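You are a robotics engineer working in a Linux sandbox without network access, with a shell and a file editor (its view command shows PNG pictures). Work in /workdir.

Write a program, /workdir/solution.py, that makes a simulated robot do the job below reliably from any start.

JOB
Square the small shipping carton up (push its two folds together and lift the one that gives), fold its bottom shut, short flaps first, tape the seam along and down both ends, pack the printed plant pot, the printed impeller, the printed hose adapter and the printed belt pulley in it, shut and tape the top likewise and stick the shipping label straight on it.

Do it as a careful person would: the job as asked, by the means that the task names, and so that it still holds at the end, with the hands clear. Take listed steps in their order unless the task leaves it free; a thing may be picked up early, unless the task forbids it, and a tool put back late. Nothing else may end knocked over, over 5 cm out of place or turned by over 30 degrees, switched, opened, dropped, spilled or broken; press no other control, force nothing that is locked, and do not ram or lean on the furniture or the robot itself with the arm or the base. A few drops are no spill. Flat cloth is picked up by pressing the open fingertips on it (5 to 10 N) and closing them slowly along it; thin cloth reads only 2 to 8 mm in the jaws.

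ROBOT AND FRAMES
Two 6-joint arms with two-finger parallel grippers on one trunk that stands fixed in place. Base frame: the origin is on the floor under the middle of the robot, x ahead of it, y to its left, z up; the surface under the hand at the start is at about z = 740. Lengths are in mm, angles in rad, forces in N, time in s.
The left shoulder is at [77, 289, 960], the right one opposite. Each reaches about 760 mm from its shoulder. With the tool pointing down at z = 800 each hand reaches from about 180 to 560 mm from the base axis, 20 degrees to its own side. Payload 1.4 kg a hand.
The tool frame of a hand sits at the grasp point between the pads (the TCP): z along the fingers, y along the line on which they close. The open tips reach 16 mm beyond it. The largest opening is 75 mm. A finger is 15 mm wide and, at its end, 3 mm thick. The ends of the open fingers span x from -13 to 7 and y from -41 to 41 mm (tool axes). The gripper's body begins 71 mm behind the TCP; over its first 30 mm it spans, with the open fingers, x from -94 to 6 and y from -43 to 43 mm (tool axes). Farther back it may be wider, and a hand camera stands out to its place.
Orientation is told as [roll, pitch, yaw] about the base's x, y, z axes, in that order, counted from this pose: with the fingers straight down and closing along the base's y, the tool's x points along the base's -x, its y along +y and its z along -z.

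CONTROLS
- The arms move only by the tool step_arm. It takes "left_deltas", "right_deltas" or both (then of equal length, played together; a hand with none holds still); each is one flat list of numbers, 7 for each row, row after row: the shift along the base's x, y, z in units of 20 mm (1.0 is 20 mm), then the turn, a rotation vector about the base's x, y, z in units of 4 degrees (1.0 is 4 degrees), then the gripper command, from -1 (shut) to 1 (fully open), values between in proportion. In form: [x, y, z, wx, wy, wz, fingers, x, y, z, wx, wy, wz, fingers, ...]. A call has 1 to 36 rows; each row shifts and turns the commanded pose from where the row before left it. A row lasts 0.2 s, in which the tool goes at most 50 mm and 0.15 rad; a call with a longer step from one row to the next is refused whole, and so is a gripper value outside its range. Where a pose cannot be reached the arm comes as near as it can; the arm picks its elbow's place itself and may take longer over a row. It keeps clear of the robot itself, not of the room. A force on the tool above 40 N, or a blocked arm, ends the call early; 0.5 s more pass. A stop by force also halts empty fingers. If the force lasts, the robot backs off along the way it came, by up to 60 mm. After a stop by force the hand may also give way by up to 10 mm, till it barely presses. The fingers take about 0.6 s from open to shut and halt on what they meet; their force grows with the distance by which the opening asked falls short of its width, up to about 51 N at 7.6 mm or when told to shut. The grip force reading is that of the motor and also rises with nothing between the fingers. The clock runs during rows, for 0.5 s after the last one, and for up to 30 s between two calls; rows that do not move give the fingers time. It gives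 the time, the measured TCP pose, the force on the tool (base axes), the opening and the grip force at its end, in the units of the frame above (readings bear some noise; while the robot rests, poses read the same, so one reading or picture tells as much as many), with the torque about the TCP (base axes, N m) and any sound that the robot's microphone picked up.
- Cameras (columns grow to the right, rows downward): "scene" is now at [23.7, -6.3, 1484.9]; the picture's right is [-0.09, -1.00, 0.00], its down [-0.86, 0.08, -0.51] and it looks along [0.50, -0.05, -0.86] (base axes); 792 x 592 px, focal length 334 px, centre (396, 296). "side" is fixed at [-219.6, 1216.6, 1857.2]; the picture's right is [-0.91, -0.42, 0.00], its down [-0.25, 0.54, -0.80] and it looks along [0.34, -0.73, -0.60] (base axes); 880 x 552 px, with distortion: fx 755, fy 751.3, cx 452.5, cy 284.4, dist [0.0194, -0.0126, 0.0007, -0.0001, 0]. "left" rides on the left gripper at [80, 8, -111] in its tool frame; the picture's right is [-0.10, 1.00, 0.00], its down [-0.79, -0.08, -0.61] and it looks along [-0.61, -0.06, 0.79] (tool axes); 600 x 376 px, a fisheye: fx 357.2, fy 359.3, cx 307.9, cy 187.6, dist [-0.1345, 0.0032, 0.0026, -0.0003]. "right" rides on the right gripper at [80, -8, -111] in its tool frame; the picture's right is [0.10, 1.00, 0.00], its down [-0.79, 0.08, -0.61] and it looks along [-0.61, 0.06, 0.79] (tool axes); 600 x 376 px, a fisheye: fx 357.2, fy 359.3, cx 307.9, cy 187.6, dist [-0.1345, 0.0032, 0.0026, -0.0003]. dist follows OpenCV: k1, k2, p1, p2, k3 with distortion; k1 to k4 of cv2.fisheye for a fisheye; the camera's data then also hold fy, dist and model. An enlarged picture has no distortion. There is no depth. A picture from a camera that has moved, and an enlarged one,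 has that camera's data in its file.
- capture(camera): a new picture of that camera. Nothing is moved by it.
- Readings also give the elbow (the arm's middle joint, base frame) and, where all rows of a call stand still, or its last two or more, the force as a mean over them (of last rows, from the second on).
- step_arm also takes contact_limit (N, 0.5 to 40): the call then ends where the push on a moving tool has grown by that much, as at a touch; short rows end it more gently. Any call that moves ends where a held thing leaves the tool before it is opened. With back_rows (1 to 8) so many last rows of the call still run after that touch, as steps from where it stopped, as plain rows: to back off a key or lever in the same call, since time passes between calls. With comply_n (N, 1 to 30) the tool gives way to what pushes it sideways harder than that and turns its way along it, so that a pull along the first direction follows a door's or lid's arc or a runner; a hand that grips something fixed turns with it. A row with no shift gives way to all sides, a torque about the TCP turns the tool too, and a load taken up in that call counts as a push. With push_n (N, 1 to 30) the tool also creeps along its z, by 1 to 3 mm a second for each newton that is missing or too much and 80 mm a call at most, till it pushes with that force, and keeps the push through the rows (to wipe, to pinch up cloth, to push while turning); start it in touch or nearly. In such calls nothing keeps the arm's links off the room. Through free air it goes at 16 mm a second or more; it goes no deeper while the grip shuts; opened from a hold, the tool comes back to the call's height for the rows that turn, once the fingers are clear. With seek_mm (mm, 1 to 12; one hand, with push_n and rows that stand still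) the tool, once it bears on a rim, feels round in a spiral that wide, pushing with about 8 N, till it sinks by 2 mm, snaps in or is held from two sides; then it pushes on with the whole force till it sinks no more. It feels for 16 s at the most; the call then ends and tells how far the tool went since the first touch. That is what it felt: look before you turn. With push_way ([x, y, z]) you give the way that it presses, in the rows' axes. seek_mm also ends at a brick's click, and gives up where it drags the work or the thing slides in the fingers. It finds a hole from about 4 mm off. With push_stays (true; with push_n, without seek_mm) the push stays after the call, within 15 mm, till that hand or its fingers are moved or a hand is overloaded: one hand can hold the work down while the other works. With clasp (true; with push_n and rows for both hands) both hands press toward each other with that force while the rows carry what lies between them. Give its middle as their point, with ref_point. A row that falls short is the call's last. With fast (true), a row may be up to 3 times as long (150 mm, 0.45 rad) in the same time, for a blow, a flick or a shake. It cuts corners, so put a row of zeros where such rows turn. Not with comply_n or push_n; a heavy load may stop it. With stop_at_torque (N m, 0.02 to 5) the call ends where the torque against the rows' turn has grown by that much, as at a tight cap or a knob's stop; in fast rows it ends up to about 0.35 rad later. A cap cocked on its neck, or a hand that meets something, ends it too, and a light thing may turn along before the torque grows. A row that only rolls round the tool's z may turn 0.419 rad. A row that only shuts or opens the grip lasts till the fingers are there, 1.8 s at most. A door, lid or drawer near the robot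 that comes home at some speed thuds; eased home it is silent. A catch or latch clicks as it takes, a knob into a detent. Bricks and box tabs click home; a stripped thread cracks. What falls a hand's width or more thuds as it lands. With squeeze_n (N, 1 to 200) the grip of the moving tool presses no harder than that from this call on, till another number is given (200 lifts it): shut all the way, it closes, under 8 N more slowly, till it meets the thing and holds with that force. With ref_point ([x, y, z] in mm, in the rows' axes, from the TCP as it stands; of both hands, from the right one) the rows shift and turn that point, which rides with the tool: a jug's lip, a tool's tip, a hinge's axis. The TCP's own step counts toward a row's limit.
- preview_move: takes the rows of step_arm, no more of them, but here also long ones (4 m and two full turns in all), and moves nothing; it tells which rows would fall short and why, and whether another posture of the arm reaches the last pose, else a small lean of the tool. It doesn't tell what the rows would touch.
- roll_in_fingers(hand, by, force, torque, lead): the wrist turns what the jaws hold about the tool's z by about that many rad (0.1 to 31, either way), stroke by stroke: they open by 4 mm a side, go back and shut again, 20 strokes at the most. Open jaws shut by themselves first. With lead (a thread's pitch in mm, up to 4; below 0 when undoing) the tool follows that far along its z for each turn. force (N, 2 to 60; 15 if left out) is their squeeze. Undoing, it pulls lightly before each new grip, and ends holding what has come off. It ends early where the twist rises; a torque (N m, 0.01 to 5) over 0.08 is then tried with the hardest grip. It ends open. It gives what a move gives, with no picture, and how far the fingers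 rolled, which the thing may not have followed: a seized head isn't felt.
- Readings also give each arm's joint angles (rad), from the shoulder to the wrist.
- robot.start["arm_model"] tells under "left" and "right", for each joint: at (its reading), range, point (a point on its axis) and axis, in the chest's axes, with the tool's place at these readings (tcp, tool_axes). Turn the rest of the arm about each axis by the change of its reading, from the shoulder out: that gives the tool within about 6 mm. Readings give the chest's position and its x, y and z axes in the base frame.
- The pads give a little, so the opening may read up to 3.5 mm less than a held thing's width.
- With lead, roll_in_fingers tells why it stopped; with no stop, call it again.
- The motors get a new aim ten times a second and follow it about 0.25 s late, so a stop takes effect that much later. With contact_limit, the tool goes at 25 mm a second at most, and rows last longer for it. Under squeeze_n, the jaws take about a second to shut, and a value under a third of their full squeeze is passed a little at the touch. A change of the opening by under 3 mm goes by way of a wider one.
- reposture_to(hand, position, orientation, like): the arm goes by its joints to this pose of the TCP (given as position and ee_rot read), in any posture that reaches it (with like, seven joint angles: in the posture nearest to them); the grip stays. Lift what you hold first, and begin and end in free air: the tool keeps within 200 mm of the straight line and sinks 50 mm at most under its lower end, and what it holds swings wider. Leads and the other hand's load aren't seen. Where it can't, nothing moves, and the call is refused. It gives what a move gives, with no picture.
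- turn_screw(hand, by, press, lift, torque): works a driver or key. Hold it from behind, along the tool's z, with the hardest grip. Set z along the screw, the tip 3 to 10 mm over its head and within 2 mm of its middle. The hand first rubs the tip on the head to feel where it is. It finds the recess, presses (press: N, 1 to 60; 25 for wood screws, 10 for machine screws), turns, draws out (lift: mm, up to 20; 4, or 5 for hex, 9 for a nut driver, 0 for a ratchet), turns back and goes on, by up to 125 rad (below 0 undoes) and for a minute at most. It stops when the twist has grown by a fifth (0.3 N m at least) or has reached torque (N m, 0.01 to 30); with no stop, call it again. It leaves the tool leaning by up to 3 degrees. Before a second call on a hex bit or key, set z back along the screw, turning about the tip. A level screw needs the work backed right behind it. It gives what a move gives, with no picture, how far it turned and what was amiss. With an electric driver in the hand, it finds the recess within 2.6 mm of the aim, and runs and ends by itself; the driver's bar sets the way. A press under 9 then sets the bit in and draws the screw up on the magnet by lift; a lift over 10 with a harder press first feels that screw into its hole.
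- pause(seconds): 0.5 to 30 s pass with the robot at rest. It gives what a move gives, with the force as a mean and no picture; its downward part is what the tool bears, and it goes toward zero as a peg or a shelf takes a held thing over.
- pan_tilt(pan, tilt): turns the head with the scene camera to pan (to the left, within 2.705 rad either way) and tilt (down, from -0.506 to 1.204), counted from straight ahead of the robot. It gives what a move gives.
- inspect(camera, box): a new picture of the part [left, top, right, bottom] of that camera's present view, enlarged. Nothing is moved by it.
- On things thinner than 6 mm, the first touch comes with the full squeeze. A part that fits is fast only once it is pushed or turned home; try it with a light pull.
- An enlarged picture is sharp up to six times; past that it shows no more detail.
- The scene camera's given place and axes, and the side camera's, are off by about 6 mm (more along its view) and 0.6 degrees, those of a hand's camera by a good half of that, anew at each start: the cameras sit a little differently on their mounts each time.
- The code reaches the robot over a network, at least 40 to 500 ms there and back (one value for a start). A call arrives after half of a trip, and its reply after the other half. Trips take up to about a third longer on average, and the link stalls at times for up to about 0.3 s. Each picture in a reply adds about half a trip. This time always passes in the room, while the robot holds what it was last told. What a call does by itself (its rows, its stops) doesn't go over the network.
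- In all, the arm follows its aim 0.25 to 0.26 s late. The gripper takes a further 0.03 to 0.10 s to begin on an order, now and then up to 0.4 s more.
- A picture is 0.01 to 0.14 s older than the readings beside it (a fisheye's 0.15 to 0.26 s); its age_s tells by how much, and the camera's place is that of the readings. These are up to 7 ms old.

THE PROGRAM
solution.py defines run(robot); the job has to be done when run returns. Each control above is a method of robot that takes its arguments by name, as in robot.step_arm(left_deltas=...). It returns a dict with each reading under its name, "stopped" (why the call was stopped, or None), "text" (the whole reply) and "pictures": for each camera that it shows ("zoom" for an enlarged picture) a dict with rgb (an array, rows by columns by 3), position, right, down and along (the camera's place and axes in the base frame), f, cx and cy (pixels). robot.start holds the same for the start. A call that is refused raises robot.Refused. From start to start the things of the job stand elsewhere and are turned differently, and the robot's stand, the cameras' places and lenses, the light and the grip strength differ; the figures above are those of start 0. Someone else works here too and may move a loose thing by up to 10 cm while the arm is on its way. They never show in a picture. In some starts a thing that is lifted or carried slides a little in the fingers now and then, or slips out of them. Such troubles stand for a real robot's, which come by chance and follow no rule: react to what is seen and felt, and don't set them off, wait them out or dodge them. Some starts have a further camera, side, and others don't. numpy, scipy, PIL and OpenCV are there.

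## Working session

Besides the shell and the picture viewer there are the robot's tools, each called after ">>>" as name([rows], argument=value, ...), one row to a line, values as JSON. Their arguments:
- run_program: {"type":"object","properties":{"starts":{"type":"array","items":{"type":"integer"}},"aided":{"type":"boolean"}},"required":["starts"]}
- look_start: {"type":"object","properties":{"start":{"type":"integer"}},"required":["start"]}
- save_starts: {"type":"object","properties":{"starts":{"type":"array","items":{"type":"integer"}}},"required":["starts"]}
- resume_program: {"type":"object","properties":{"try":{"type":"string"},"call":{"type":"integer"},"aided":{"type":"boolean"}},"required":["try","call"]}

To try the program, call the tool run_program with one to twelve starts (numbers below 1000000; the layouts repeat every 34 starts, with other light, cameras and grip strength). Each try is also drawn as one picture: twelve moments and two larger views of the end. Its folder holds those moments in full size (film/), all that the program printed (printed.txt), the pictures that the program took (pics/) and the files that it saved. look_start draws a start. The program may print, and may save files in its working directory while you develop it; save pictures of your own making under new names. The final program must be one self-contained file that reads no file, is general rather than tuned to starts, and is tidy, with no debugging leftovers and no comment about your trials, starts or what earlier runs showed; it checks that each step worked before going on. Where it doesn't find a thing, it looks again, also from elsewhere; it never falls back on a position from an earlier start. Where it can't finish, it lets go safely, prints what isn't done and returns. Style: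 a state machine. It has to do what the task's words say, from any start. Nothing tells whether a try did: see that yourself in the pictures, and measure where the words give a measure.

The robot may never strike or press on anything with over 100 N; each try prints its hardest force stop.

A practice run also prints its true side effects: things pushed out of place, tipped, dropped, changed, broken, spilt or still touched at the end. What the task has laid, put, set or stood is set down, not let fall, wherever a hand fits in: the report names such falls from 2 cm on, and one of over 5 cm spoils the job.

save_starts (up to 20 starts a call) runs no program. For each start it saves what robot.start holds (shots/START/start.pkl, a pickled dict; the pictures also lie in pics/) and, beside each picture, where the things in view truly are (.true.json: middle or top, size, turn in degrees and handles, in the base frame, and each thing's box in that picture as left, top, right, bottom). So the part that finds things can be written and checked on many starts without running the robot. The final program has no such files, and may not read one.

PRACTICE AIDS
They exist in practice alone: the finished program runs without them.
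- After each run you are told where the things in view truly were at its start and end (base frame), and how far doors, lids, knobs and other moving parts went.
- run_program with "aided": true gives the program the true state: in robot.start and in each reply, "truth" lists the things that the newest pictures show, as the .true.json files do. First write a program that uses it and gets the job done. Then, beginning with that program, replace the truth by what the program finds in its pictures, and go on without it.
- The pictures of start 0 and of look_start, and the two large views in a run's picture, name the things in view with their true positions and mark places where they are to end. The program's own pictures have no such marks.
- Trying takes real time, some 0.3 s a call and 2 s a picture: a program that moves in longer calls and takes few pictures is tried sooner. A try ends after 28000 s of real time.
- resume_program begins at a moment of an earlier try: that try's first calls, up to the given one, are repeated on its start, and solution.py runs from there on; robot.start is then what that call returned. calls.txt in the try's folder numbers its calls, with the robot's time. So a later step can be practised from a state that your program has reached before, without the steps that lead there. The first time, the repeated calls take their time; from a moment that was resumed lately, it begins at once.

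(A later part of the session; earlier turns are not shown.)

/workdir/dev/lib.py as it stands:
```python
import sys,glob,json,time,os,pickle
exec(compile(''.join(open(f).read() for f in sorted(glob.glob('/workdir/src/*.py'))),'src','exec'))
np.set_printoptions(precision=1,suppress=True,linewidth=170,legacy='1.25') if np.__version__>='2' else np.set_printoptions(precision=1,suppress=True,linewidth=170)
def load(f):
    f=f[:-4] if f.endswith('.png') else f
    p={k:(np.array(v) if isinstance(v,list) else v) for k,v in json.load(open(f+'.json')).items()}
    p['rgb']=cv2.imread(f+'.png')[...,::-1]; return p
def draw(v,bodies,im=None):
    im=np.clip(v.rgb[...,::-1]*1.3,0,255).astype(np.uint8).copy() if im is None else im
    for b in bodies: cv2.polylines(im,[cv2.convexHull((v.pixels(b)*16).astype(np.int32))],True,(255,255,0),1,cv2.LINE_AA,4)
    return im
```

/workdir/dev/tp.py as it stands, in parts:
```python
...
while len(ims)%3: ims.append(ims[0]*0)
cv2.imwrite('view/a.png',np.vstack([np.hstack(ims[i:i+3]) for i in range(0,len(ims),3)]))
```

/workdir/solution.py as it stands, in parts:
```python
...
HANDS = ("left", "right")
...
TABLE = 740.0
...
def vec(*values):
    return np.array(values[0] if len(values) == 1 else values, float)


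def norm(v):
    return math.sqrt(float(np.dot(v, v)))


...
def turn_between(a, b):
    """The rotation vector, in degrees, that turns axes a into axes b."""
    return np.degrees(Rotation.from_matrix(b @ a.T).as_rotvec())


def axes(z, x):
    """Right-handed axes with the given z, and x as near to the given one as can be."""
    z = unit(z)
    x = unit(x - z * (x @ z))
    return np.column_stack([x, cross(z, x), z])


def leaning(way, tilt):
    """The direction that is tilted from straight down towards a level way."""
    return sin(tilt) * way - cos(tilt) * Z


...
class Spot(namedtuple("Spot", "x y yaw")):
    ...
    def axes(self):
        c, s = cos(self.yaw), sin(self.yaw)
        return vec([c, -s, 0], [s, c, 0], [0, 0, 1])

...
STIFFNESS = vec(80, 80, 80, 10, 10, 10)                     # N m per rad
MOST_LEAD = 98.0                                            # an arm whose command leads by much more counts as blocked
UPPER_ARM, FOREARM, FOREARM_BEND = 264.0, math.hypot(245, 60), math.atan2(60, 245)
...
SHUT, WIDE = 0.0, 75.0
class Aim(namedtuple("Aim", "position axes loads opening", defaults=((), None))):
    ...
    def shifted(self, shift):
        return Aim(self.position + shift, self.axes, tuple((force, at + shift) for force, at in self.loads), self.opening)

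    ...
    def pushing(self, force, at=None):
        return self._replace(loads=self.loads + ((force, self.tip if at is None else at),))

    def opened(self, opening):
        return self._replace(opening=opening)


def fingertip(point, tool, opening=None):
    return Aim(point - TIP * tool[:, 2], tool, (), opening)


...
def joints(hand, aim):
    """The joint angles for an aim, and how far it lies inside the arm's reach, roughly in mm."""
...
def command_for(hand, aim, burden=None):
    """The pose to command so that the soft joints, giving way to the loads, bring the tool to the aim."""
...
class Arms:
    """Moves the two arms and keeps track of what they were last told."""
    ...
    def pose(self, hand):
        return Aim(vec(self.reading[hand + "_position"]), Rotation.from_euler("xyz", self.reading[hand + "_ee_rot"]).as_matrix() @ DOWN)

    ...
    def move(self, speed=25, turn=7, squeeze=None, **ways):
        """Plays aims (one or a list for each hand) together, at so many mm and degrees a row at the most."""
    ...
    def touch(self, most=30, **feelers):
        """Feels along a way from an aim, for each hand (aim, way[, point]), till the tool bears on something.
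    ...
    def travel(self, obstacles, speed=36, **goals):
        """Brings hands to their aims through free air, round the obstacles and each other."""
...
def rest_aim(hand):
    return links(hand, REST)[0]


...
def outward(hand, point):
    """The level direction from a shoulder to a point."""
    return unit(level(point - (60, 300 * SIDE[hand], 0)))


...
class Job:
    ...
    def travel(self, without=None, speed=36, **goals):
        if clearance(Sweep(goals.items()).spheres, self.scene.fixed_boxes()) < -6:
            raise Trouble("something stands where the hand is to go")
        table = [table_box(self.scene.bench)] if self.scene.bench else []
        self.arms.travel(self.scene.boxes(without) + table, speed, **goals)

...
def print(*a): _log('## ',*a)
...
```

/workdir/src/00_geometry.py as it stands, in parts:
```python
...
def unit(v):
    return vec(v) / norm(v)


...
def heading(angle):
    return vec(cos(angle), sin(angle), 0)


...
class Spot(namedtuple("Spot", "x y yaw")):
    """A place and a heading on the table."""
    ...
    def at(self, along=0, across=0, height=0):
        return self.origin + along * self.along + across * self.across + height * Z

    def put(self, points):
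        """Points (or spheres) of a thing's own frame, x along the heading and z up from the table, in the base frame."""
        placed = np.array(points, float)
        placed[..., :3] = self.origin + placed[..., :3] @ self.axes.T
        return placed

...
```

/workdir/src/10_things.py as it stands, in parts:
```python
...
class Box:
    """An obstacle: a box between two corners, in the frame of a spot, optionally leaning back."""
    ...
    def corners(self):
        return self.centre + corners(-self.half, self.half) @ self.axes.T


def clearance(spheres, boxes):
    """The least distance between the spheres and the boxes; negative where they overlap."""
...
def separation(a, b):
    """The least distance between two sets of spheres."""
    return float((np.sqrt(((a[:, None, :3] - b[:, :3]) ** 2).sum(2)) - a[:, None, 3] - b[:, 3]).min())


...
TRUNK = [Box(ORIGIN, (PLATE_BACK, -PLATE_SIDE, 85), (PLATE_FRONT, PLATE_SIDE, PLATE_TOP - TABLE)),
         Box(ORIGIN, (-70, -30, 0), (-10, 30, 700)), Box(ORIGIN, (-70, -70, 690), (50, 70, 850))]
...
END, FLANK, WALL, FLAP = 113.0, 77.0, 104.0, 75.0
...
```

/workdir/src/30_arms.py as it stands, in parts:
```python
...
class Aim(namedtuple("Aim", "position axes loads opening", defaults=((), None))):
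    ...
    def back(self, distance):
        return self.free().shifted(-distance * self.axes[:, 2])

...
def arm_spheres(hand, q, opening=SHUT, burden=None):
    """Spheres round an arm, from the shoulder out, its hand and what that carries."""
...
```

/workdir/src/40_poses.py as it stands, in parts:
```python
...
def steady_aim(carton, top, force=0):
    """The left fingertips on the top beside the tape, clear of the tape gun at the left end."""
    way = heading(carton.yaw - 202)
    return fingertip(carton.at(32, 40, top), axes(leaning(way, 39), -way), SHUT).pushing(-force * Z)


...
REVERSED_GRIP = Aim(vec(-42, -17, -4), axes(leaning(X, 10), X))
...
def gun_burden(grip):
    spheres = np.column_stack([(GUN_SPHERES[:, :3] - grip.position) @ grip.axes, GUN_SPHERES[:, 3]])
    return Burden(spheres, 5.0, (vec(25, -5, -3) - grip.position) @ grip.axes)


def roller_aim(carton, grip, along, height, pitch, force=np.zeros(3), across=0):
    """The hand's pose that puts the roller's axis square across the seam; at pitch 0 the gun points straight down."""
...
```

```bash
cd /workdir; cat > /tmp/x.py <<'EOF'

def run(robot):
    np.set_printoptions(precision=2,suppress=True,linewidth=170)
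    arms=Arms(robot); out=open('log.txt','w')
    def jq(h):
        j=arms.reading[h+'_joint angles']; return vec(j[0],j[1],j[3],j[4],j[5],j[6])
    def rep(h,tag):
        c=arms.command[h]; p=arms.pose(h)
        print(tag,'t%.1f lead %.0f ang %.1f'%(arms.reading['time_s'],norm(c.position-p.position),norm(turn_between(p.axes,c.axes))),'dq',joints(h,c)[0]-joints(h,p)[0],'F',np.round(arms.reading[h+'_wrist_force']),file=out,flush=True)
    arms.travel([],**{h:rest_aim(h).opened(SHUT) for h in HANDS})
    h='right'
    for P,tilt,mode in (((560,-20),10,'step'),((560,-20),40,'step'),((560,-20),40,'long'),((560,-20),40,'fast'),((400,-120),42,'step'),((400,-120),5,'step'),((560,-20),40,'slow')):
        way=outward(h,vec(*P,0)); 
        def aim(z): return fingertip(vec(*P,TABLE+z),axes(leaning(way,tilt),-way),SHUT)
        try:
            arms.travel([],**{h:aim(50)}); z=20-arms.touch(**{h:(aim(20),-Z)})[h]
            print('==',P,tilt,mode,file=out)
            if mode=='step':
                for f in range(4,36,2):
                    arms.move(8,**{h:aim(z).pushing(-f*Z)}); rep(h,'f%d'%f)
            else:
                p=arms.pose(h); c0=arms.command[h]; c1=command_for(h,aim(z).pushing(-20*Z)); sp={'long':8,'fast':25,'slow':5}[mode]
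                n=max(1,math.ceil(max(norm(c1.position-c0.position)/sp,norm(turn_between(c0.axes,c1.axes))/7)))
                print('rows',n,'from',norm(c0.position-p.position),'to',norm(c1.position-p.position),file=out)
                arms.move(sp,**{h:aim(z).pushing(-20*Z)}); rep(h,'end')
        except Trouble as t:
            print('  !!',str(t)[:110],file=out,flush=True)
        arms.move(15,**{h:aim(60)})
EOF
cat src/*.py | sed 's/^MOST_LEAD = 98.0 /MOST_LEAD = 200.0/' > solution.py; cat /tmp/x.py >> solution.py; python3 -m py_compile solution.py
```

```text
(no output)
```

>>> run_program(starts=[0], aided=true)

```text
start 0: the program crashed; ended at 10 s after 2 calls; force stops 0; side effects: none; picture: runs/092_start0/film.png
truly, at the start (base frame, mm): small shipping carton middle [407.0, -21.0, 742.0], turned -72.0 degrees; printed plant pot middle [387.0, 366.0, 764.0], turned 66.0 degrees; small shipping carton inside top [364.0, -34.0, 818.0], turned -72.0 degrees; printed impeller middle [389.0, 205.0, 753.0], turned 149.0 degrees; printed hose adapter middle [301.0, -304.0, 759.0], turned -127.0 degrees; printed belt pulley middle [286.0, -426.0, 751.0], turned -105.0 degrees; shipping label middle [524.0, 278.0, 815.0], turned -57.0 degrees; small shipping carton back bottom flap middle [368.0, -191.0, 751.0], turned to 0.0 degrees (shut 90.0, open 0.0); small shipping carton front bottom flap middle [322.0, -48.0, 742.0], turned to 0.0 degrees (shut 90.0, open 0.0); small shipping carton left bottom flap middle [315.0, -13.0, 748.0], turned to 0.0 degrees (shut 90.0, open 0.0); small shipping carton back wall middle [453.0, -163.0, 751.0], turned to 178.0 degrees (shut 90.0, open 0.0); small shipping carton left wall middle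 [396.0, 13.0, 748.0], turned to 2.0 degrees (shut 90.0, open 0.0); small shipping carton left top flap middle [477.0, 39.0, 748.0], turned to 0.0 degrees (shut 90.0, open 0.0); small shipping carton back top flap middle [537.0, -136.0, 751.0], turned to 0.0 degrees (shut 90.0, open 0.0); small shipping carton front top flap middle [491.0, 7.0, 742.0], turned to 0.0 degrees (shut 90.0, open 0.0); label feeder middle [546.0, 292.0, 777.0], turned -57.0 degrees
truly, at the end (base frame, mm): small shipping carton middle [407.0, -21.0, 742.0], turned -72.0 degrees; printed plant pot middle [387.0, 366.0, 764.0], turned 66.0 degrees; small shipping carton inside top [364.0, -34.0, 818.0], turned -72.0 degrees; printed impeller middle [389.0, 205.0, 753.0], turned 149.0 degrees; printed hose adapter middle [301.0, -304.0, 759.0], turned -127.0 degrees; printed belt pulley middle [286.0, -426.0, 751.0], turned -105.0 degrees; shipping label middle [524.0, 278.0, 815.0], turned -57.0 degrees; small shipping carton front top flap middle [491.0, 7.0, 742.0], turned to 0.0 degrees (shut 90.0, open 0.0); small shipping carton back top flap middle [537.0, -136.0, 751.0], turned to 0.0 degrees (shut 90.0, open 0.0); leaflet middle [717.0, -33.0, 873.0], turned -86.0 degrees; small shipping carton left top flap middle [477.0, 39.0, 748.0], turned to 0.0 degrees (shut 90.0, open 0.0); small shipping carton back wall middle [453.0, -163.0, 751.0], turned to 178.0 degrees (shut 90.0, open 0.0); small shipping carton left wall middle [396.0, 13.0, 748.0], turned to 2.0 degrees (shut 90.0, open 0.0); small shipping carton front bottom flap middle [322.0, -48.0, 742.0], turned to 0.0 degrees (shut 90.0, open 0.0); small shipping carton back bottom flap middle [368.0, -191.0, 751.0], turned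 to 0.0 degrees (shut 90.0, open 0.0); small shipping carton left bottom flap middle [315.0, -13.0, 748.0], turned to 0.0 degrees (shut 90.0, open 0.0)
truly, parts that move: small shipping carton back bottom flap turns from 90 (shut) to 0 (open) degrees: 0 at the start, 0 to 0 on the way, 0 at the end; small shipping carton front bottom flap turns from 90 (shut) to 0 (open) degrees: 0 at the start, 0 to 0 on the way, 0 at the end; small shipping carton left bottom flap turns from 90 (shut) to 0 (open) degrees: 0 at the start, 0 to 0 on the way, 0 at the end; small shipping carton back wall turns from 90 (shut) to 0 (open) degrees: 178 at the start, 178 to 178 on the way, 178 at the end; small shipping carton left wall turns from 90 (shut) to 0 (open) degrees: 2 at the start, 2 to 2 on the way, 2 at the end; small shipping carton left top flap turns from 90 (shut) to 0 (open) degrees: 0 at the start, 0 to 0 on the way, 0 at the end; small shipping carton back top flap turns from 90 (shut) to 0 (open) degrees: 0 at the start, 0 to 0 on the way, 0 at the end; small shipping carton front top flap turns from 90 (shut) to 0 (open) degrees: 0 at the start, 0 to 0 on the way, 0 at the end
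Traceback (most recent call last):
  File "solution.py", line 2274, in run
    arms.move(15,**{h:aim(60)})
    ~~~~~~~~~^^^^^^^^^^^^^^^^^^
  File "solution.py", line 910, in move
    raise Trouble(f"the move ended early: {fault}")
<run_path>.Trouble: the move ended early: a pose was out of reach
```

```bash
cd /workdir; cat runs/092_start0/log.txt
```

```text
  !! the right hand cannot reach [558. -21. 806.]
```

```bash
cd /workdir; sed -i 's/((560,-20),10,.step.)/((470,-100),12,"step")/; s/^        arms.move(15,\*\*{h:aim(60)})/        with suppress(Trouble): arms.move(15,**{h:aim(60)})/' /tmp/x.py; cat src/*.py | sed 's/^MOST_LEAD = 98.0 /MOST_LEAD = 200.0/' > solution.py; cat /tmp/x.py >> solution.py; python3 -m py_compile solution.py
```

```text
(no output)
```

>>> run_program(starts=[0], aided=true)

```text
start 0: the program ran to its end; ended at 120 s after 85 calls; force stops 0; side effects: none; picture: runs/093_start0/film.png
truly, at the start (base frame, mm): small shipping carton middle [407.0, -21.0, 742.0], turned -72.0 degrees; printed plant pot middle [387.0, 366.0, 764.0], turned 66.0 degrees; small shipping carton inside top [364.0, -34.0, 818.0], turned -72.0 degrees; printed impeller middle [389.0, 205.0, 753.0], turned 149.0 degrees; printed hose adapter middle [301.0, -304.0, 759.0], turned -127.0 degrees; printed belt pulley middle [286.0, -426.0, 751.0], turned -105.0 degrees; shipping label middle [524.0, 278.0, 815.0], turned -57.0 degrees; small shipping carton back bottom flap middle [368.0, -191.0, 751.0], turned to 0.0 degrees (shut 90.0, open 0.0); small shipping carton front bottom flap middle [322.0, -48.0, 742.0], turned to 0.0 degrees (shut 90.0, open 0.0); small shipping carton left bottom flap middle [315.0, -13.0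, 748.0], turned to 0.0 degrees (shut 90.0, open 0.0); small shipping carton back wall middle [453.0, -163.0, 751.0], turned to 178.0 degrees (shut 90.0, open 0.0); small shipping carton left wall middle [396.0, 13.0, 748.0], turned to 2.0 degrees (shut 90.0, open 0.0); small shipping carton left top flap middle [477.0, 39.0, 748.0], turned to 0.0 degrees (shut 90.0, open 0.0); small shipping carton back top flap middle [537.0, -136.0, 751.0], turned to 0.0 degrees (shut 90.0, open 0.0); small shipping carton front top flap middle [491.0, 7.0, 742.0], turned to 0.0 degrees (shut 90.0, open 0.0); label feeder middle [546.0, 292.0, 777.0], turned -57.0 degrees
truly, at the end (base frame, mm): small shipping carton middle [397.0, -25.0, 742.0], turned -73.0 degrees; printed plant pot middle [387.0, 366.0, 764.0], turned 66.0 degrees; small shipping carton inside top [354.0, -38.0, 818.0], turned -73.0 degrees; printed impeller middle [389.0, 205.0, 753.0], turned 149.0 degrees; printed hose adapter middle [301.0, -304.0, 759.0], turned -127.0 degrees; printed belt pulley middle [286.0, -426.0, 751.0], turned -105.0 degrees; shipping label middle [524.0, 278.0, 815.0], turned -57.0 degrees; small shipping carton front top flap middle [482.0, 0.0, 742.0], turned to 0.1 degrees (shut 90.0, open 0.0); small shipping carton left top flap middle [468.0, 33.0, 748.0], turned to 0.0 degrees (shut 90.0, open 0.0); small shipping carton back top flap middle [525.0, -143.0, 751.0], turned to 0.5 degrees (shut 90.0, open 0.0); small shipping carton left wall middle [387.0, 9.0, 748.0], turned to 2.0 degrees (shut 90.0, open 0.0); leaflet middle [717.0, -33.0, 873.0], turned -86.0 degrees; small shipping carton back wall middle [440.0, -169.0, 751.0], turned to 178.0 degrees (shut 90.0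, open 0.0); small shipping carton front bottom flap middle [312.0, -50.0, 742.0], turned to 0.2 degrees (shut 90.0, open 0.0); small shipping carton left bottom flap middle [306.0, -15.0, 748.0], turned to 0.0 degrees (shut 90.0, open 0.0); small shipping carton back bottom flap middle [354.0, -194.0, 751.0], turned to 0.0 degrees (shut 90.0, open 0.0)
truly, parts that move: small shipping carton back bottom flap turns from 90 (shut) to 0 (open) degrees: 0 at the start, 0 to 0 on the way, 0 at the end; small shipping carton front bottom flap turns from 90 (shut) to 0 (open) degrees: 0 at the start, 0 to 0.2 on the way, 0.2 at the end; small shipping carton left bottom flap turns from 90 (shut) to 0 (open) degrees: 0 at the start, 0 to 0 on the way, 0 at the end; small shipping carton back wall turns from 90 (shut) to 0 (open) degrees: 178 at the start, 178 to 178 on the way, 178 at the end; small shipping carton left wall turns from 90 (shut) to 0 (open) degrees: 2 at the start, 2 to 2 on the way, 2 at the end; small shipping carton left top flap turns from 90 (shut) to 0 (open) degrees: 0 at the start, 0 to 0 on the way, 0 at the end; small shipping carton back top flap turns from 90 (shut) to 0 (open) degrees: 0 at the start, 0 to 0.5 on the way, 0.5 at the end; small shipping carton front top flap turns from 90 (shut) to 0 (open) degrees: 0 at the start, 0 to 0.1 on the way, 0.1 at the end
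```

```bash
cd /workdir; cat runs/093_start0/log.txt
```

```text
== (470, -100) 12 step
f4 t11.1 lead 16 ang 2.6 dq [ 0.    0.02  0.01  0.01 -0.   -0.  ] F [3. 2. 4.]
f6 t11.9 lead 23 ang 3.5 dq [-0.    0.03  0.02  0.01 -0.    0.  ] F [-1. -1.  7.]
f8 t12.8 lead 31 ang 4.6 dq [ 0.    0.04  0.02  0.02 -0.   -0.  ] F [3. 2. 8.]
f10 t13.7 lead 38 ang 5.4 dq [ 0.    0.05  0.03  0.01 -0.   -0.  ] F [-6. -2.  9.]
f12 t14.7 lead 45 ang 6.6 dq [ 0.    0.06  0.03  0.02 -0.   -0.  ] F [-6. -4. 12.]
f14 t15.6 lead 53 ang 7.7 dq [ 0.    0.08  0.04  0.02 -0.   -0.  ] F [-0.  0. 13.]
f16 t16.4 lead 60 ang 8.6 dq [ 0.    0.08  0.05  0.02 -0.    0.  ] F [ 0.  0. 15.]
f18 t17.3 lead 67 ang 9.5 dq [ 0.    0.09  0.06  0.02 -0.   -0.  ] F [ 0. -0. 17.]
f20 t18.1 lead 74 ang 10.6 dq [-0.    0.1   0.06  0.02 -0.    0.  ] F [-2. -1. 19.]
f22 t19.2 lead 82 ang 11.5 dq [-0.    0.11  0.07  0.02 -0.    0.  ] F [ 1.  0. 21.]
f24 t20.0 lead 89 ang 12.5 dq [ 0.    0.12  0.08  0.02 -0.   -0.  ] F [-0. -1. 23.]
f26 t20.9 lead 96 ang 13.6 dq [-0.    0.13  0.08  0.02 -0.    0.  ] F [-3. -2. 24.]
f28 t21.8 lead 101 ang 14.4 dq [ 0.    0.15  0.08  0.03 -0.   -0.  ] F [ 0.  1. 27.]
f30 t22.6 lead 106 ang 15.1 dq [ 0.    0.15  0.08  0.03 -0.    0.  ] F [ 1.  0. 28.]
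f32 t23.5 lead 110 ang 15.9 dq [ 0.    0.16  0.09  0.03 -0.    0.  ] F [ 2.  1. 28.]
f34 t24.3 lead 117 ang 17.0 dq [-0.    0.17  0.09  0.03 -0.    0.  ] F [-1. -1. 31.]
== (560, -20) 40 step
f4 t36.9 lead 34 ang 5.1 dq [ 0.    0.02  0.03  0.04  0.   -0.  ] F [-3. -2.  5.]
f6 t38.1 lead 52 ang 7.9 dq [0.   0.04 0.03 0.07 0.   0.  ] F [2. 1. 5.]
f8 t39.4 lead 68 ang 10.6 dq [0.01 0.05 0.04 0.09 0.   0.  ] F [-4. -3.  7.]
f10 t40.6 lead 84 ang 13.4 dq [0.   0.07 0.04 0.12 0.   0.  ] F [-2. -2. 10.]
  !! the move ended early: stopped in row 3 (right hand): the arm was blocked (hand on something outside); the comm
== (560, -20) 40 long
rows 21 from 11.485256655362878 to 164.5443761114702
  !! the move ended early: stopped in row 21 (right hand): the arm was blocked (hand on something outside); the com
== (560, -20) 40 fast
rows 7 from 11.98810776225107 to 163.36518301115473
  !! the move ended early: stopped in row 7 (right hand): the arm was blocked (hand on something outside); the comm
== (400, -120) 42 step
f4 t73.6 lead 29 ang 5.5 dq [-0.    0.01  0.02  0.07 -0.01  0.01] F [1. 0. 2.]
f6 t74.7 lead 42 ang 8.0 dq [-0.    0.02  0.02  0.1  -0.01  0.01] F [-2. -2.  7.]
f8 t75.7 lead 55 ang 10.6 dq [ 0.    0.02  0.03  0.13 -0.    0.01] F [-0.  0. 10.]
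f10 t77.0 lead 67 ang 12.5 dq [-0.    0.03  0.04  0.14 -0.01  0.01] F [-2. -1. 10.]
f12 t78.1 lead 80 ang 15.2 dq [-0.    0.04  0.04  0.18 -0.01  0.01] F [ 1. -1. 13.]
f14 t79.1 lead 92 ang 17.4 dq [-0.    0.05  0.05  0.21 -0.01  0.01] F [-1. -0. 14.]
f16 t80.2 lead 104 ang 19.8 dq [ 0.    0.06  0.06  0.23 -0.01  0.01] F [-2.  0. 15.]
  !! the move ended early: stopped in row 2 (right hand): the arm was blocked (hand on something outside); the comm
== (400, -120) 5 step
f4 t89.0 lead 12 ang 2.4 dq [-0.    0.01  0.02 -0.07 -0.01  0.01] F [2. 0. 8.]
f6 t89.9 lead 14 ang 2.1 dq [-0.    0.02  0.02 -0.07 -0.01  0.01] F [-2. -1. 11.]
f8 t90.8 lead 17 ang 1.5 dq [-0.    0.03  0.03 -0.08 -0.01  0.01] F [ 3.  1. 14.]
f10 t91.6 lead 21 ang 1.2 dq [-0.    0.03  0.03 -0.08 -0.01  0.01] F [-2. -0. 16.]
f12 t92.5 lead 25 ang 0.8 dq [ 0.    0.04  0.04 -0.09 -0.01  0.01] F [-0.  1. 17.]
f14 t93.3 lead 30 ang 0.9 dq [-0.    0.05  0.04 -0.09 -0.01  0.01] F [ 3.  0. 19.]
f16 t94.3 lead 34 ang 1.0 dq [ 0.    0.06  0.05 -0.1  -0.01  0.01] F [-4. -1. 21.]
f18 t95.1 lead 38 ang 1.6 dq [-0.    0.07  0.05 -0.1  -0.01  0.01] F [ 1.  1. 23.]
f20 t96.0 lead 43 ang 2.0 dq [-0.    0.08  0.05 -0.1  -0.01  0.01] F [ 2.  1. 26.]
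f22 t96.8 lead 47 ang 2.1 dq [ 0.    0.09  0.06 -0.11 -0.01  0.01] F [ 0. -0. 28.]
f24 t97.7 lead 50 ang 2.5 dq [-0.    0.1   0.06 -0.11 -0.01  0.01] F [ 1.  1. 30.]
f26 t98.6 lead 52 ang 2.6 dq [-0.    0.1   0.07 -0.12 -0.01  0.01] F [-1. -0. 30.]
f28 t99.4 lead 56 ang 2.9 dq [-0.    0.1   0.07 -0.13 -0.01  0.01] F [-1.  0. 31.]
f30 t100.3 lead 61 ang 3.2 dq [-0.    0.11  0.08 -0.14 -0.01  0.01] F [ 0. -0. 33.]
f32 t101.1 lead 65 ang 3.9 dq [-0.    0.12  0.08 -0.14 -0.01  0.01] F [ 2.  1. 35.]
f34 t102.0 lead 70 ang 4.4 dq [ 0.    0.13  0.09 -0.14 -0.01  0.01] F [-2. -0. 39.]
== (560, -20) 40 slow
rows 33 from 14.8913363520831 to 160.37221309914028
  !! the move ended early: stopped in row 33 (right hand): the arm was blocked (hand on something outside); the com
```

```bash
cd /workdir; cat > /tmp/x.py <<'EOF'

def run(robot):
    np.set_printoptions(precision=2,suppress=True,linewidth=170)
    arms=Arms(robot); out=open('log.txt','w')
    def rep(h,tag):
        c=arms.command[h]; p=arms.pose(h)
        print(tag,'t%.1f lead %.0f ang %.1f'%(arms.reading['time_s'],norm(c.position-p.position),norm(turn_between(p.axes,c.axes))),'dq',joints(h,c)[0]-joints(h,p)[0],'F',np.round(arms.reading[h+'_wrist_force']),file=out,flush=True)
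    arms.travel([],**{h:rest_aim(h).opened(SHUT) for h in HANDS})
    h='right'
    for P,tilt,mode in (((560,-20),40,'zero1'),((560,-20),40,'zero3'),((560,-20),40,'rev'),((560,-20),40,'fine'),((480,-60),42,'fine'),((480,-60),42,'one')):
        way=outward(h,vec(*P,0)); 
        def aim(z): return fingertip(vec(*P,TABLE+z),axes(leaning(way,tilt),-way),SHUT)
        try:
            arms.travel([],**{h:aim(50)}); z=20-arms.touch(**{h:(aim(20),-Z)})[h]
            print('==',P,tilt,mode,file=out)
            A=aim(z).pushing(-16*Z)
            if mode=='fine':
                for f in np.arange(8,20,.5):
                    arms.move(8,**{h:aim(z).pushing(-f*Z)}); rep(h,'f%.1f'%f)
            elif mode=='one':
                for f in (9,10,11,12,13,14,15):
                    arms.move(15,**{h:aim(z+3)}); arms.move(10,**{h:aim(z).pushing(-f*Z)}); rep(h,'f%.1f'%f)
            else:
                arms.move(10,**{h:{'zero1':[A,A],'zero3':[A]*4,'rev':[A,aim(z).pushing(-15.5*Z)]}[mode]}); rep(h,'end')
                arms.move(10,**{h:arms.aim[h]}); rep(h,'still')
                arms.move(10,left=rest_aim('left').shifted(vec(0,10,0))); rep(h,'other')
        except Trouble as t:
            print('  !!',str(t)[:110],file=out,flush=True)
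        with suppress(Trouble): arms.move(15,**{h:aim(60)})
EOF
cat src/*.py | sed 's/^MOST_LEAD = 98.0 /MOST_LEAD = 200.0/' > solution.py; cat /tmp/x.py >> solution.py; python3 -m py_compile solution.py
```

```text
(no output)
```

>>> run_program(starts=[0], aided=true)

```text
start 0: the program ran to its end; ended at 121 s after 75 calls; force stops 0; side effects: none; picture: runs/094_start0/film.png
truly, at the start (base frame, mm): small shipping carton middle [407.0, -21.0, 742.0], turned -72.0 degrees; printed plant pot middle [387.0, 366.0, 764.0], turned 66.0 degrees; small shipping carton inside top [364.0, -34.0, 818.0], turned -72.0 degrees; printed impeller middle [389.0, 205.0, 753.0], turned 149.0 degrees; printed hose adapter middle [301.0, -304.0, 759.0], turned -127.0 degrees; printed belt pulley middle [286.0, -426.0, 751.0], turned -105.0 degrees; shipping label middle [524.0, 278.0, 815.0], turned -57.0 degrees; small shipping carton back bottom flap middle [368.0, -191.0, 751.0], turned to 0.0 degrees (shut 90.0, open 0.0); small shipping carton front bottom flap middle [322.0, -48.0, 742.0], turned to 0.0 degrees (shut 90.0, open 0.0); small shipping carton left bottom flap middle [315.0, -13.0, 748.0], turned to 0.0 degrees (shut 90.0, open 0.0); small shipping carton back wall middle [453.0, -163.0, 751.0], turned to 178.0 degrees (shut 90.0, open 0.0); small shipping carton left wall middle [396.0, 13.0, 748.0], turned to 2.0 degrees (shut 90.0, open 0.0); small shipping carton left top flap middle [477.0, 39.0, 748.0], turned to 0.0 degrees (shut 90.0, open 0.0); small shipping carton back top flap middle [537.0, -136.0, 751.0], turned to 0.0 degrees (shut 90.0, open 0.0); small shipping carton front top flap middle [491.0, 7.0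, 742.0], turned to 0.0 degrees (shut 90.0, open 0.0); label feeder middle [546.0, 292.0, 777.0], turned -57.0 degrees
truly, at the end (base frame, mm): small shipping carton middle [394.0, -28.0, 742.0], turned -73.0 degrees; printed plant pot middle [387.0, 366.0, 764.0], turned 66.0 degrees; small shipping carton inside top [352.0, -41.0, 818.0], turned -73.0 degrees; printed impeller middle [389.0, 205.0, 753.0], turned 149.0 degrees; printed hose adapter middle [301.0, -304.0, 759.0], turned -127.0 degrees; printed belt pulley middle [286.0, -426.0, 751.0], turned -105.0 degrees; shipping label middle [524.0, 278.0, 815.0], turned -57.0 degrees; small shipping carton front top flap middle [479.0, -1.0, 742.0], turned to 0.1 degrees (shut 90.0, open 0.0); small shipping carton left top flap middle [465.0, 31.0, 748.0], turned to 0.0 degrees (shut 90.0, open 0.0); small shipping carton back top flap middle [523.0, -144.0, 751.0], turned to 0.4 degrees (shut 90.0, open 0.0); small shipping carton left wall middle [384.0, 6.0, 748.0], turned to 2.0 degrees (shut 90.0, open 0.0); small shipping carton back wall middle [439.0, -171.0, 751.0], turned to 178.0 degrees (shut 90.0, open 0.0); small shipping carton front bottom flap middle [309.0, -54.0, 742.0], turned to 0.0 degrees (shut 90.0, open 0.0); small shipping carton left bottom flap middle [303.0, -19.0, 748.0], turned to 0.0 degrees (shut 90.0, open 0.0); small shipping carton back bottom flap middle [354.0, -197.0, 751.0], turned to 0.0 degrees (shut 90.0, open 0.0); leaflet middle [717.0, -33.0, 873.0], turned -86.0 degrees
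truly, parts that move: small shipping carton back bottom flap turns from 90 (shut) to 0 (open) degrees: 0 at the start, 0 to 0 on the way, 0 at the end; small shipping carton front bottom flap turns from 90 (shut) to 0 (open) degrees: 0 at the start, 0 to 0 on the way, 0 at the end; small shipping carton left bottom flap turns from 90 (shut) to 0 (open) degrees: 0 at the start, 0 to 0 on the way, 0 at the end; small shipping carton back wall turns from 90 (shut) to 0 (open) degrees: 178 at the start, 178 to 178 on the way, 178 at the end; small shipping carton left wall turns from 90 (shut) to 0 (open) degrees: 2 at the start, 2 to 2 on the way, 2 at the end; small shipping carton left top flap turns from 90 (shut) to 0 (open) degrees: 0 at the start, 0 to 0 on the way, 0 at the end; small shipping carton back top flap turns from 90 (shut) to 0 (open) degrees: 0 at the start, 0 to 0.5 on the way, 0.4 at the end; small shipping carton front top flap turns from 90 (shut) to 0 (open) degrees: 0 at the start, 0 to 0.1 on the way, 0.1 at the end
```

```bash
cd /workdir; cat runs/094_start0/log.txt
```

```text
== (560, -20) 40 zero1
  !! the move ended early: stopped in row 15 (right hand): the arm was blocked (hand on something outside); the com
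== (560, -20) 40 zero3
  !! the move ended early: stopped in row 17 (right hand): the arm was blocked (hand on something outside); the com
== (560, -20) 40 rev
  !! the move ended early: stopped in row 15 (right hand): the arm was blocked (hand on something outside); the com
== (560, -20) 40 fine
f8.0 t52.3 lead 66 ang 9.6 dq [ 0.    0.06  0.04  0.07 -0.    0.01] F [-7. -3. 11.]
f8.5 t53.1 lead 70 ang 10.5 dq [-0.    0.06  0.04  0.08 -0.    0.01] F [-6. -4. 11.]
f9.0 t54.0 lead 75 ang 11.1 dq [ 0.    0.07  0.04  0.09 -0.    0.01] F [ 3.  2. 10.]
f9.5 t54.9 lead 78 ang 11.7 dq [-0.    0.07  0.05  0.09 -0.01  0.01] F [-1. -1. 12.]
f10.0 t55.7 lead 83 ang 12.4 dq [-0.    0.07  0.05  0.1  -0.    0.01] F [ 0. -1. 11.]
f10.5 t56.6 lead 86 ang 13.0 dq [-0.    0.07  0.05  0.1  -0.01  0.01] F [-3. -2. 13.]
f11.0 t57.4 lead 90 ang 13.5 dq [-0.    0.08  0.06  0.1  -0.    0.01] F [-5. -3. 15.]
f11.5 t58.3 lead 95 ang 14.2 dq [-0.    0.08  0.06  0.11 -0.01  0.01] F [-0.  1. 14.]
f12.0 t59.1 lead 98 ang 14.8 dq [-0.    0.09  0.06  0.12 -0.    0.01] F [-2. -3. 15.]
f12.5 t60.0 lead 102 ang 15.6 dq [ 0.    0.09  0.06  0.12 -0.    0.01] F [-2. -2. 17.]
f13.0 t60.9 lead 106 ang 16.1 dq [-0.    0.09  0.06  0.13 -0.01  0.01] F [-4. -2. 16.]
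  !! the move ended early: stopped in row 1 (right hand): the arm was blocked (hand on something outside); the comm
== (480, -60) 42 fine
f8.0 t70.9 lead 61 ang 10.4 dq [ 0.    0.04  0.04  0.11 -0.01  0.01] F [-2. -2.  8.]
f8.5 t71.8 lead 65 ang 11.1 dq [ 0.    0.04  0.04  0.11 -0.01  0.01] F [ 1. -0.  8.]
f9.0 t72.6 lead 68 ang 11.9 dq [ 0.    0.05  0.04  0.12 -0.01  0.  ] F [1. 2. 9.]
f9.5 t73.5 lead 71 ang 12.3 dq [ 0.    0.05  0.04  0.13 -0.01  0.01] F [-1. -0.  9.]
f10.0 t74.3 lead 75 ang 12.9 dq [-0.    0.05  0.04  0.13 -0.01  0.01] F [ 0. -0. 10.]
f10.5 t75.2 lead 78 ang 13.7 dq [-0.    0.06  0.04  0.14 -0.01  0.01] F [ 2.  0. 12.]
f11.0 t76.0 lead 82 ang 14.2 dq [-0.    0.06  0.04  0.14 -0.01  0.01] F [ 2.  0. 11.]
f11.5 t76.9 lead 85 ang 14.9 dq [ 0.    0.06  0.05  0.15 -0.01  0.01] F [ 0.  0. 12.]
f12.0 t77.8 lead 89 ang 15.5 dq [-0.    0.06  0.05  0.16 -0.01  0.  ] F [-1. -1. 12.]
f12.5 t78.8 lead 93 ang 16.5 dq [ 0.    0.06  0.05  0.17 -0.01  0.01] F [-1. -0. 13.]
  !! the move ended early: stopped in row 1 (right hand): the arm was blocked (hand on something outside); the comm
== (480, -60) 42 one
f9.0 t89.9 lead 66 ang 11.0 dq [ 0.    0.05  0.04  0.1  -0.    0.01] F [-1.  0. 11.]
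f10.0 t93.9 lead 72 ang 12.5 dq [ 0.    0.06  0.03  0.12 -0.    0.01] F [-4. -0. 12.]
f11.0 t98.2 lead 80 ang 13.1 dq [-0.    0.07  0.05  0.11 -0.    0.01] F [-3. -1. 13.]
f12.0 t102.7 lead 86 ang 14.2 dq [-0.    0.07  0.05  0.12 -0.01  0.01] F [-2. -2. 16.]
f13.0 t107.7 lead 93 ang 15.9 dq [-0.    0.08  0.05  0.15 -0.    0.01] F [-2. -1. 15.]
f14.0 t112.6 lead 100 ang 16.7 dq [ 0.    0.09  0.06  0.15 -0.01  0.01] F [-4. -2. 19.]
f15.0 t118.1 lead 107 ang 17.9 dq [-0.    0.09  0.06  0.16 -0.01  0.01] F [-3. -1. 19.]
```

```bash
cd /workdir; grep -h "^plan" runs/091_*/log.txt | cut -c1-90; cat > /tmp/a.py <<'EOF'
exec(open('/workdir/dev/lib.py').read())
import itertools
MOST_LEAD=999
def lead(hand,aim,b=None): return norm(command_for(hand,aim,b).position-aim.position)
B=gun_burden(REVERSED_GRIP)
Cs=[Spot(449,-96,138),Spot(438,-72,134),Spot(470,-80,135)]
def right(C,top):
    p=45+top/10; t=C.along
    A=[roller_aim(C,REVERSED_GRIP,140,top-15,p),roller_aim(C,REVERSED_GRIP,125,top-15,p,-8*t-2*Z),roller_aim(C,REVERSED_GRIP,125,top-58,p-5,-8*t-2*Z)]
    cmd=np.vstack([arm_spheres('right',joints('right',command_for('right',a,B))[0],22) for a in A])
    real=np.vstack([arm_spheres('right',joints('right',a)[0],22,B) for a in A])
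    return cmd,real
R={(C,top):right(C,top) for C in Cs for top in (181,108)}
res=[]
for al,ac,az,tilt in itertools.product((-40,0,32,60),(40,),(-170,-186,-202,-218,-234),(15,21,27,33,39)):
    worst=[999]*4
    for (C,top),(cmd,real) in R.items():
        way=heading(C.yaw+az)
        a=fingertip(C.at(al,ac,top),axes(leaning(way,tilt),-way),SHUT)
        f=-Z+.28*C.along
        c=lead('left',a.pushing(10*f))/10/norm(f)
        F=min(15,42/max(c-3.1,.1))
        k=command_for('left',a.pushing(F*unit(f)))
        qa,sa=joints('left',a.shifted(12*Z).back(30)); q0,s0=joints('left',a); qk,sk=joints('left',k)
        worst=np.minimum(worst,[F,min(s0,sk,sa),separation(arm_spheres('left',qk),cmd),separation(arm_spheres('left',q0),real)])
    res.append((al,ac,az,tilt,*np.round(worst,0)))
for r in res:
    if r[5]>0 and r[6]>0 or r[:4]==(32,40,-202,39): print(r)
EOF
python3 /tmp/a.py
```

```text
plan 470,-60,90 378,-40,90 446,-80,135 464,-507,-130 bench 247,392,0 board 627,-40,5 mount
plan 446,0,90 402,-20,90 446,-80,135 542,-381,45 bench 297,440,0 board 731,51,2 mount [-11
plan 446,-20,90 378,20,90 446,-80,135 395,-495,-130 bench 248,392,0 board 687,-63,1 mount 
plan 484,-20,90 432,0,90 476,-60,135 542,-450,-100 bench 346,394,0 board 744,82,-9 mount [
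plan 470,20,90 394,20,90 446,-80,135 530,-417,-107 bench 298,442,0 board 738,-14,2 mount [
plan 476,40,90 386,-20,90 446,-80,135 530,-405,-107 bench 296,442,0 board 682,29,-12 mount
plan 470,20,90 386,-40,90 446,-80,135 530,-417,-107 bench 297,442,0 board 731,1,4 mount [ 
plan 446,-20,90 386,-40,90 446,-80,135 542,-405,45 bench 246,443,0 board 631,119,0 mount [
plan 484,80,90 438,0,90 476,-60,135 383,-384,-92 bench 345,442,0 board 786,-16,2 mount [-1
plan 498,0,90 438,0,90 476,-60,135 554,-438,-93 bench 346,394,0 board 709,-57,4 mount [-1.
plan 522,-20,90 416,20,90 446,-80,135 338,-438,-93 bench 297,392,0 board 740,-45,2 mount [
plan 484,-60,90 394,40,90 446,-80,135 473,-507,-130 bench 247,392,0 board 682,-44,0 mount 
(0, 40, -170, 39, 6.0, 61.0, 8.0, -37.0)
(0, 40, -186, 39, 7.0, 58.0, 11.0, 0.0)
(0, 40, -202, 39, 7.0, 43.0, 10.0, 1.0)
(0, 40, -218, 39, 8.0, 16.0, 6.0, -20.0)
(32, 40, -170, 39, 7.0, 89.0, 4.0, -36.0)
(32, 40, -186, 33, 8.0, 56.0, 15.0, -1.0)
(32, 40, -186, 39, 7.0, 85.0, 27.0, 1.0)
(32, 40, -202, 33, 8.0, 43.0, 13.0, 8.0)
(32, 40, -202, 39, 7.0, 70.0, 28.0, 14.0)
(32, 40, -218, 33, 9.0, 22.0, 8.0, -7.0)
(32, 40, -218, 39, 8.0, 43.0, 20.0, 8.0)
(32, 40, -234, 39, 10.0, 7.0, 12.0, -18.0)
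(60, 40, -170, 39, 7.0, 112.0, 4.0, -39.0)
(60, 40, -186, 27, 10.0, 50.0, 15.0, -2.0)
(60, 40, -186, 33, 8.0, 79.0, 19.0, -6.0)
(60, 40, -186, 39, 7.0, 108.0, 20.0, -15.0)
(60, 40, -202, 27, 10.0, 41.0, 13.0, 5.0)
(60, 40, -202, 33, 9.0, 67.0, 30.0, -1.0)
(60, 40, -202, 39, 8.0, 92.0, 32.0, -6.0)
(60, 40, -218, 27, 11.0, 26.0, 8.0, 2.0)
(60, 40, -218, 33, 10.0, 45.0, 21.0, 9.0)
(60, 40, -218, 39, 9.0, 66.0, 34.0, 8.0)
(60, 40, -234, 27, 13.0, 5.0, 3.0, -18.0)
(60, 40, -234, 33, 12.0, 18.0, 13.0, -4.0)
(60, 40, -234, 39, 11.0, 30.0, 23.0, 7.0)
```

```bash
cd /workdir; cat > /tmp/a.py <<'EOF'
exec(open('/workdir/dev/lib.py').read())
B=gun_burden(REVERSED_GRIP); C=Spot(446,-80,135); top=181; t=C.along; n=C.across
im=np.full((620,1240,3),255,np.uint8)
def P(p,k):
    d=p[:3]-C.origin
    return (int(400-(d@t)*.9),int(330-(d@n)*.9)) if k==0 else (int(1040-(d@t)*.9),int(600-d[2]*.9))
def dr(S,col):
    for k in (0,1):
        for s in S: cv2.circle(im,P(s,k),int(s[3]*.9),col,1)
for k in (0,1): cv2.polylines(im,[cv2.convexHull(np.array([P(c,k) for c in C.put(corners((-END,-FLANK,0),(END,FLANK,top)))]))],True,(0,100,180),2)
a=roller_aim(C,REVERSED_GRIP,125,top-15,63); dr(arm_spheres('right',joints('right',a)[0],22,B),(0,0,255))
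l=steady_aim(C,top,0); dr(arm_spheres('left',joints('left',l)[0]),(255,0,0))
cv2.imwrite('view/a.png',im)
for top in (181,108):
  for p in (30,40,50,60,70,80,90):
    o=[]
    for up in (-15,-58):
        a=roller_aim(C,REVERSED_GRIP,125,top+up,p); q,s=joints('right',a); S=arm_spheres('right',q,22,B)
        g=S[-len(B.spheres):-2]
        o.append('reach %.0f trunk %.0f gun-carton %.0f low %.0f'%(s,clearance(S,TRUNK),clearance(g,[Box(C,(-END,-FLANK,0),(END,FLANK,top))]),(S[:,2]-S[:,3]).min()-TABLE))
    print(top,p,o)
EOF
python3 /tmp/a.py
```

```text
181 30 ['reach 167 trunk 83 gun-carton 9 low 154', 'reach 141 trunk 84 gun-carton -20 low 111']
181 40 ['reach 165 trunk 84 gun-carton 12 low 154', 'reach 143 trunk 84 gun-carton -11 low 111']
181 50 ['reach 163 trunk 84 gun-carton 15 low 154', 'reach 145 trunk 79 gun-carton -2 low 111']
181 60 ['reach 147 trunk 67 gun-carton 18 low 154', 'reach 123 trunk 60 gun-carton 6 low 111']
181 70 ['reach 123 trunk 53 gun-carton 21 low 154', 'reach 89 trunk 30 gun-carton 14 low 111']
181 80 ['reach 83 trunk 37 gun-carton 25 low 154', 'reach 52 trunk -6 gun-carton 20 low 111']
181 90 ['reach 43 trunk 0 gun-carton 28 low 153', 'reach 17 trunk -43 gun-carton 26 low 110']
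108 30 ['reach 126 trunk 84 gun-carton 9 low 81', 'reach 109 trunk 75 gun-carton -20 low 38']
108 40 ['reach 130 trunk 76 gun-carton 12 low 81', 'reach 113 trunk 59 gun-carton -11 low 38']
108 50 ['reach 128 trunk 59 gun-carton 15 low 81', 'reach 89 trunk 33 gun-carton -2 low 38']
108 60 ['reach 98 trunk 36 gun-carton 18 low 81', 'reach 63 trunk 2 gun-carton 6 low 38']
108 70 ['reach 66 trunk 1 gun-carton 21 low 81', 'reach 36 trunk -29 gun-carton 14 low 38']
108 80 ['reach 33 trunk -31 gun-carton 25 low 81', 'reach 9 trunk -63 gun-carton 20 low 38']
108 90 ['reach 2 trunk -66 gun-carton 28 low 80', 'reach -16 trunk -68 gun-carton 26 low 37']
```

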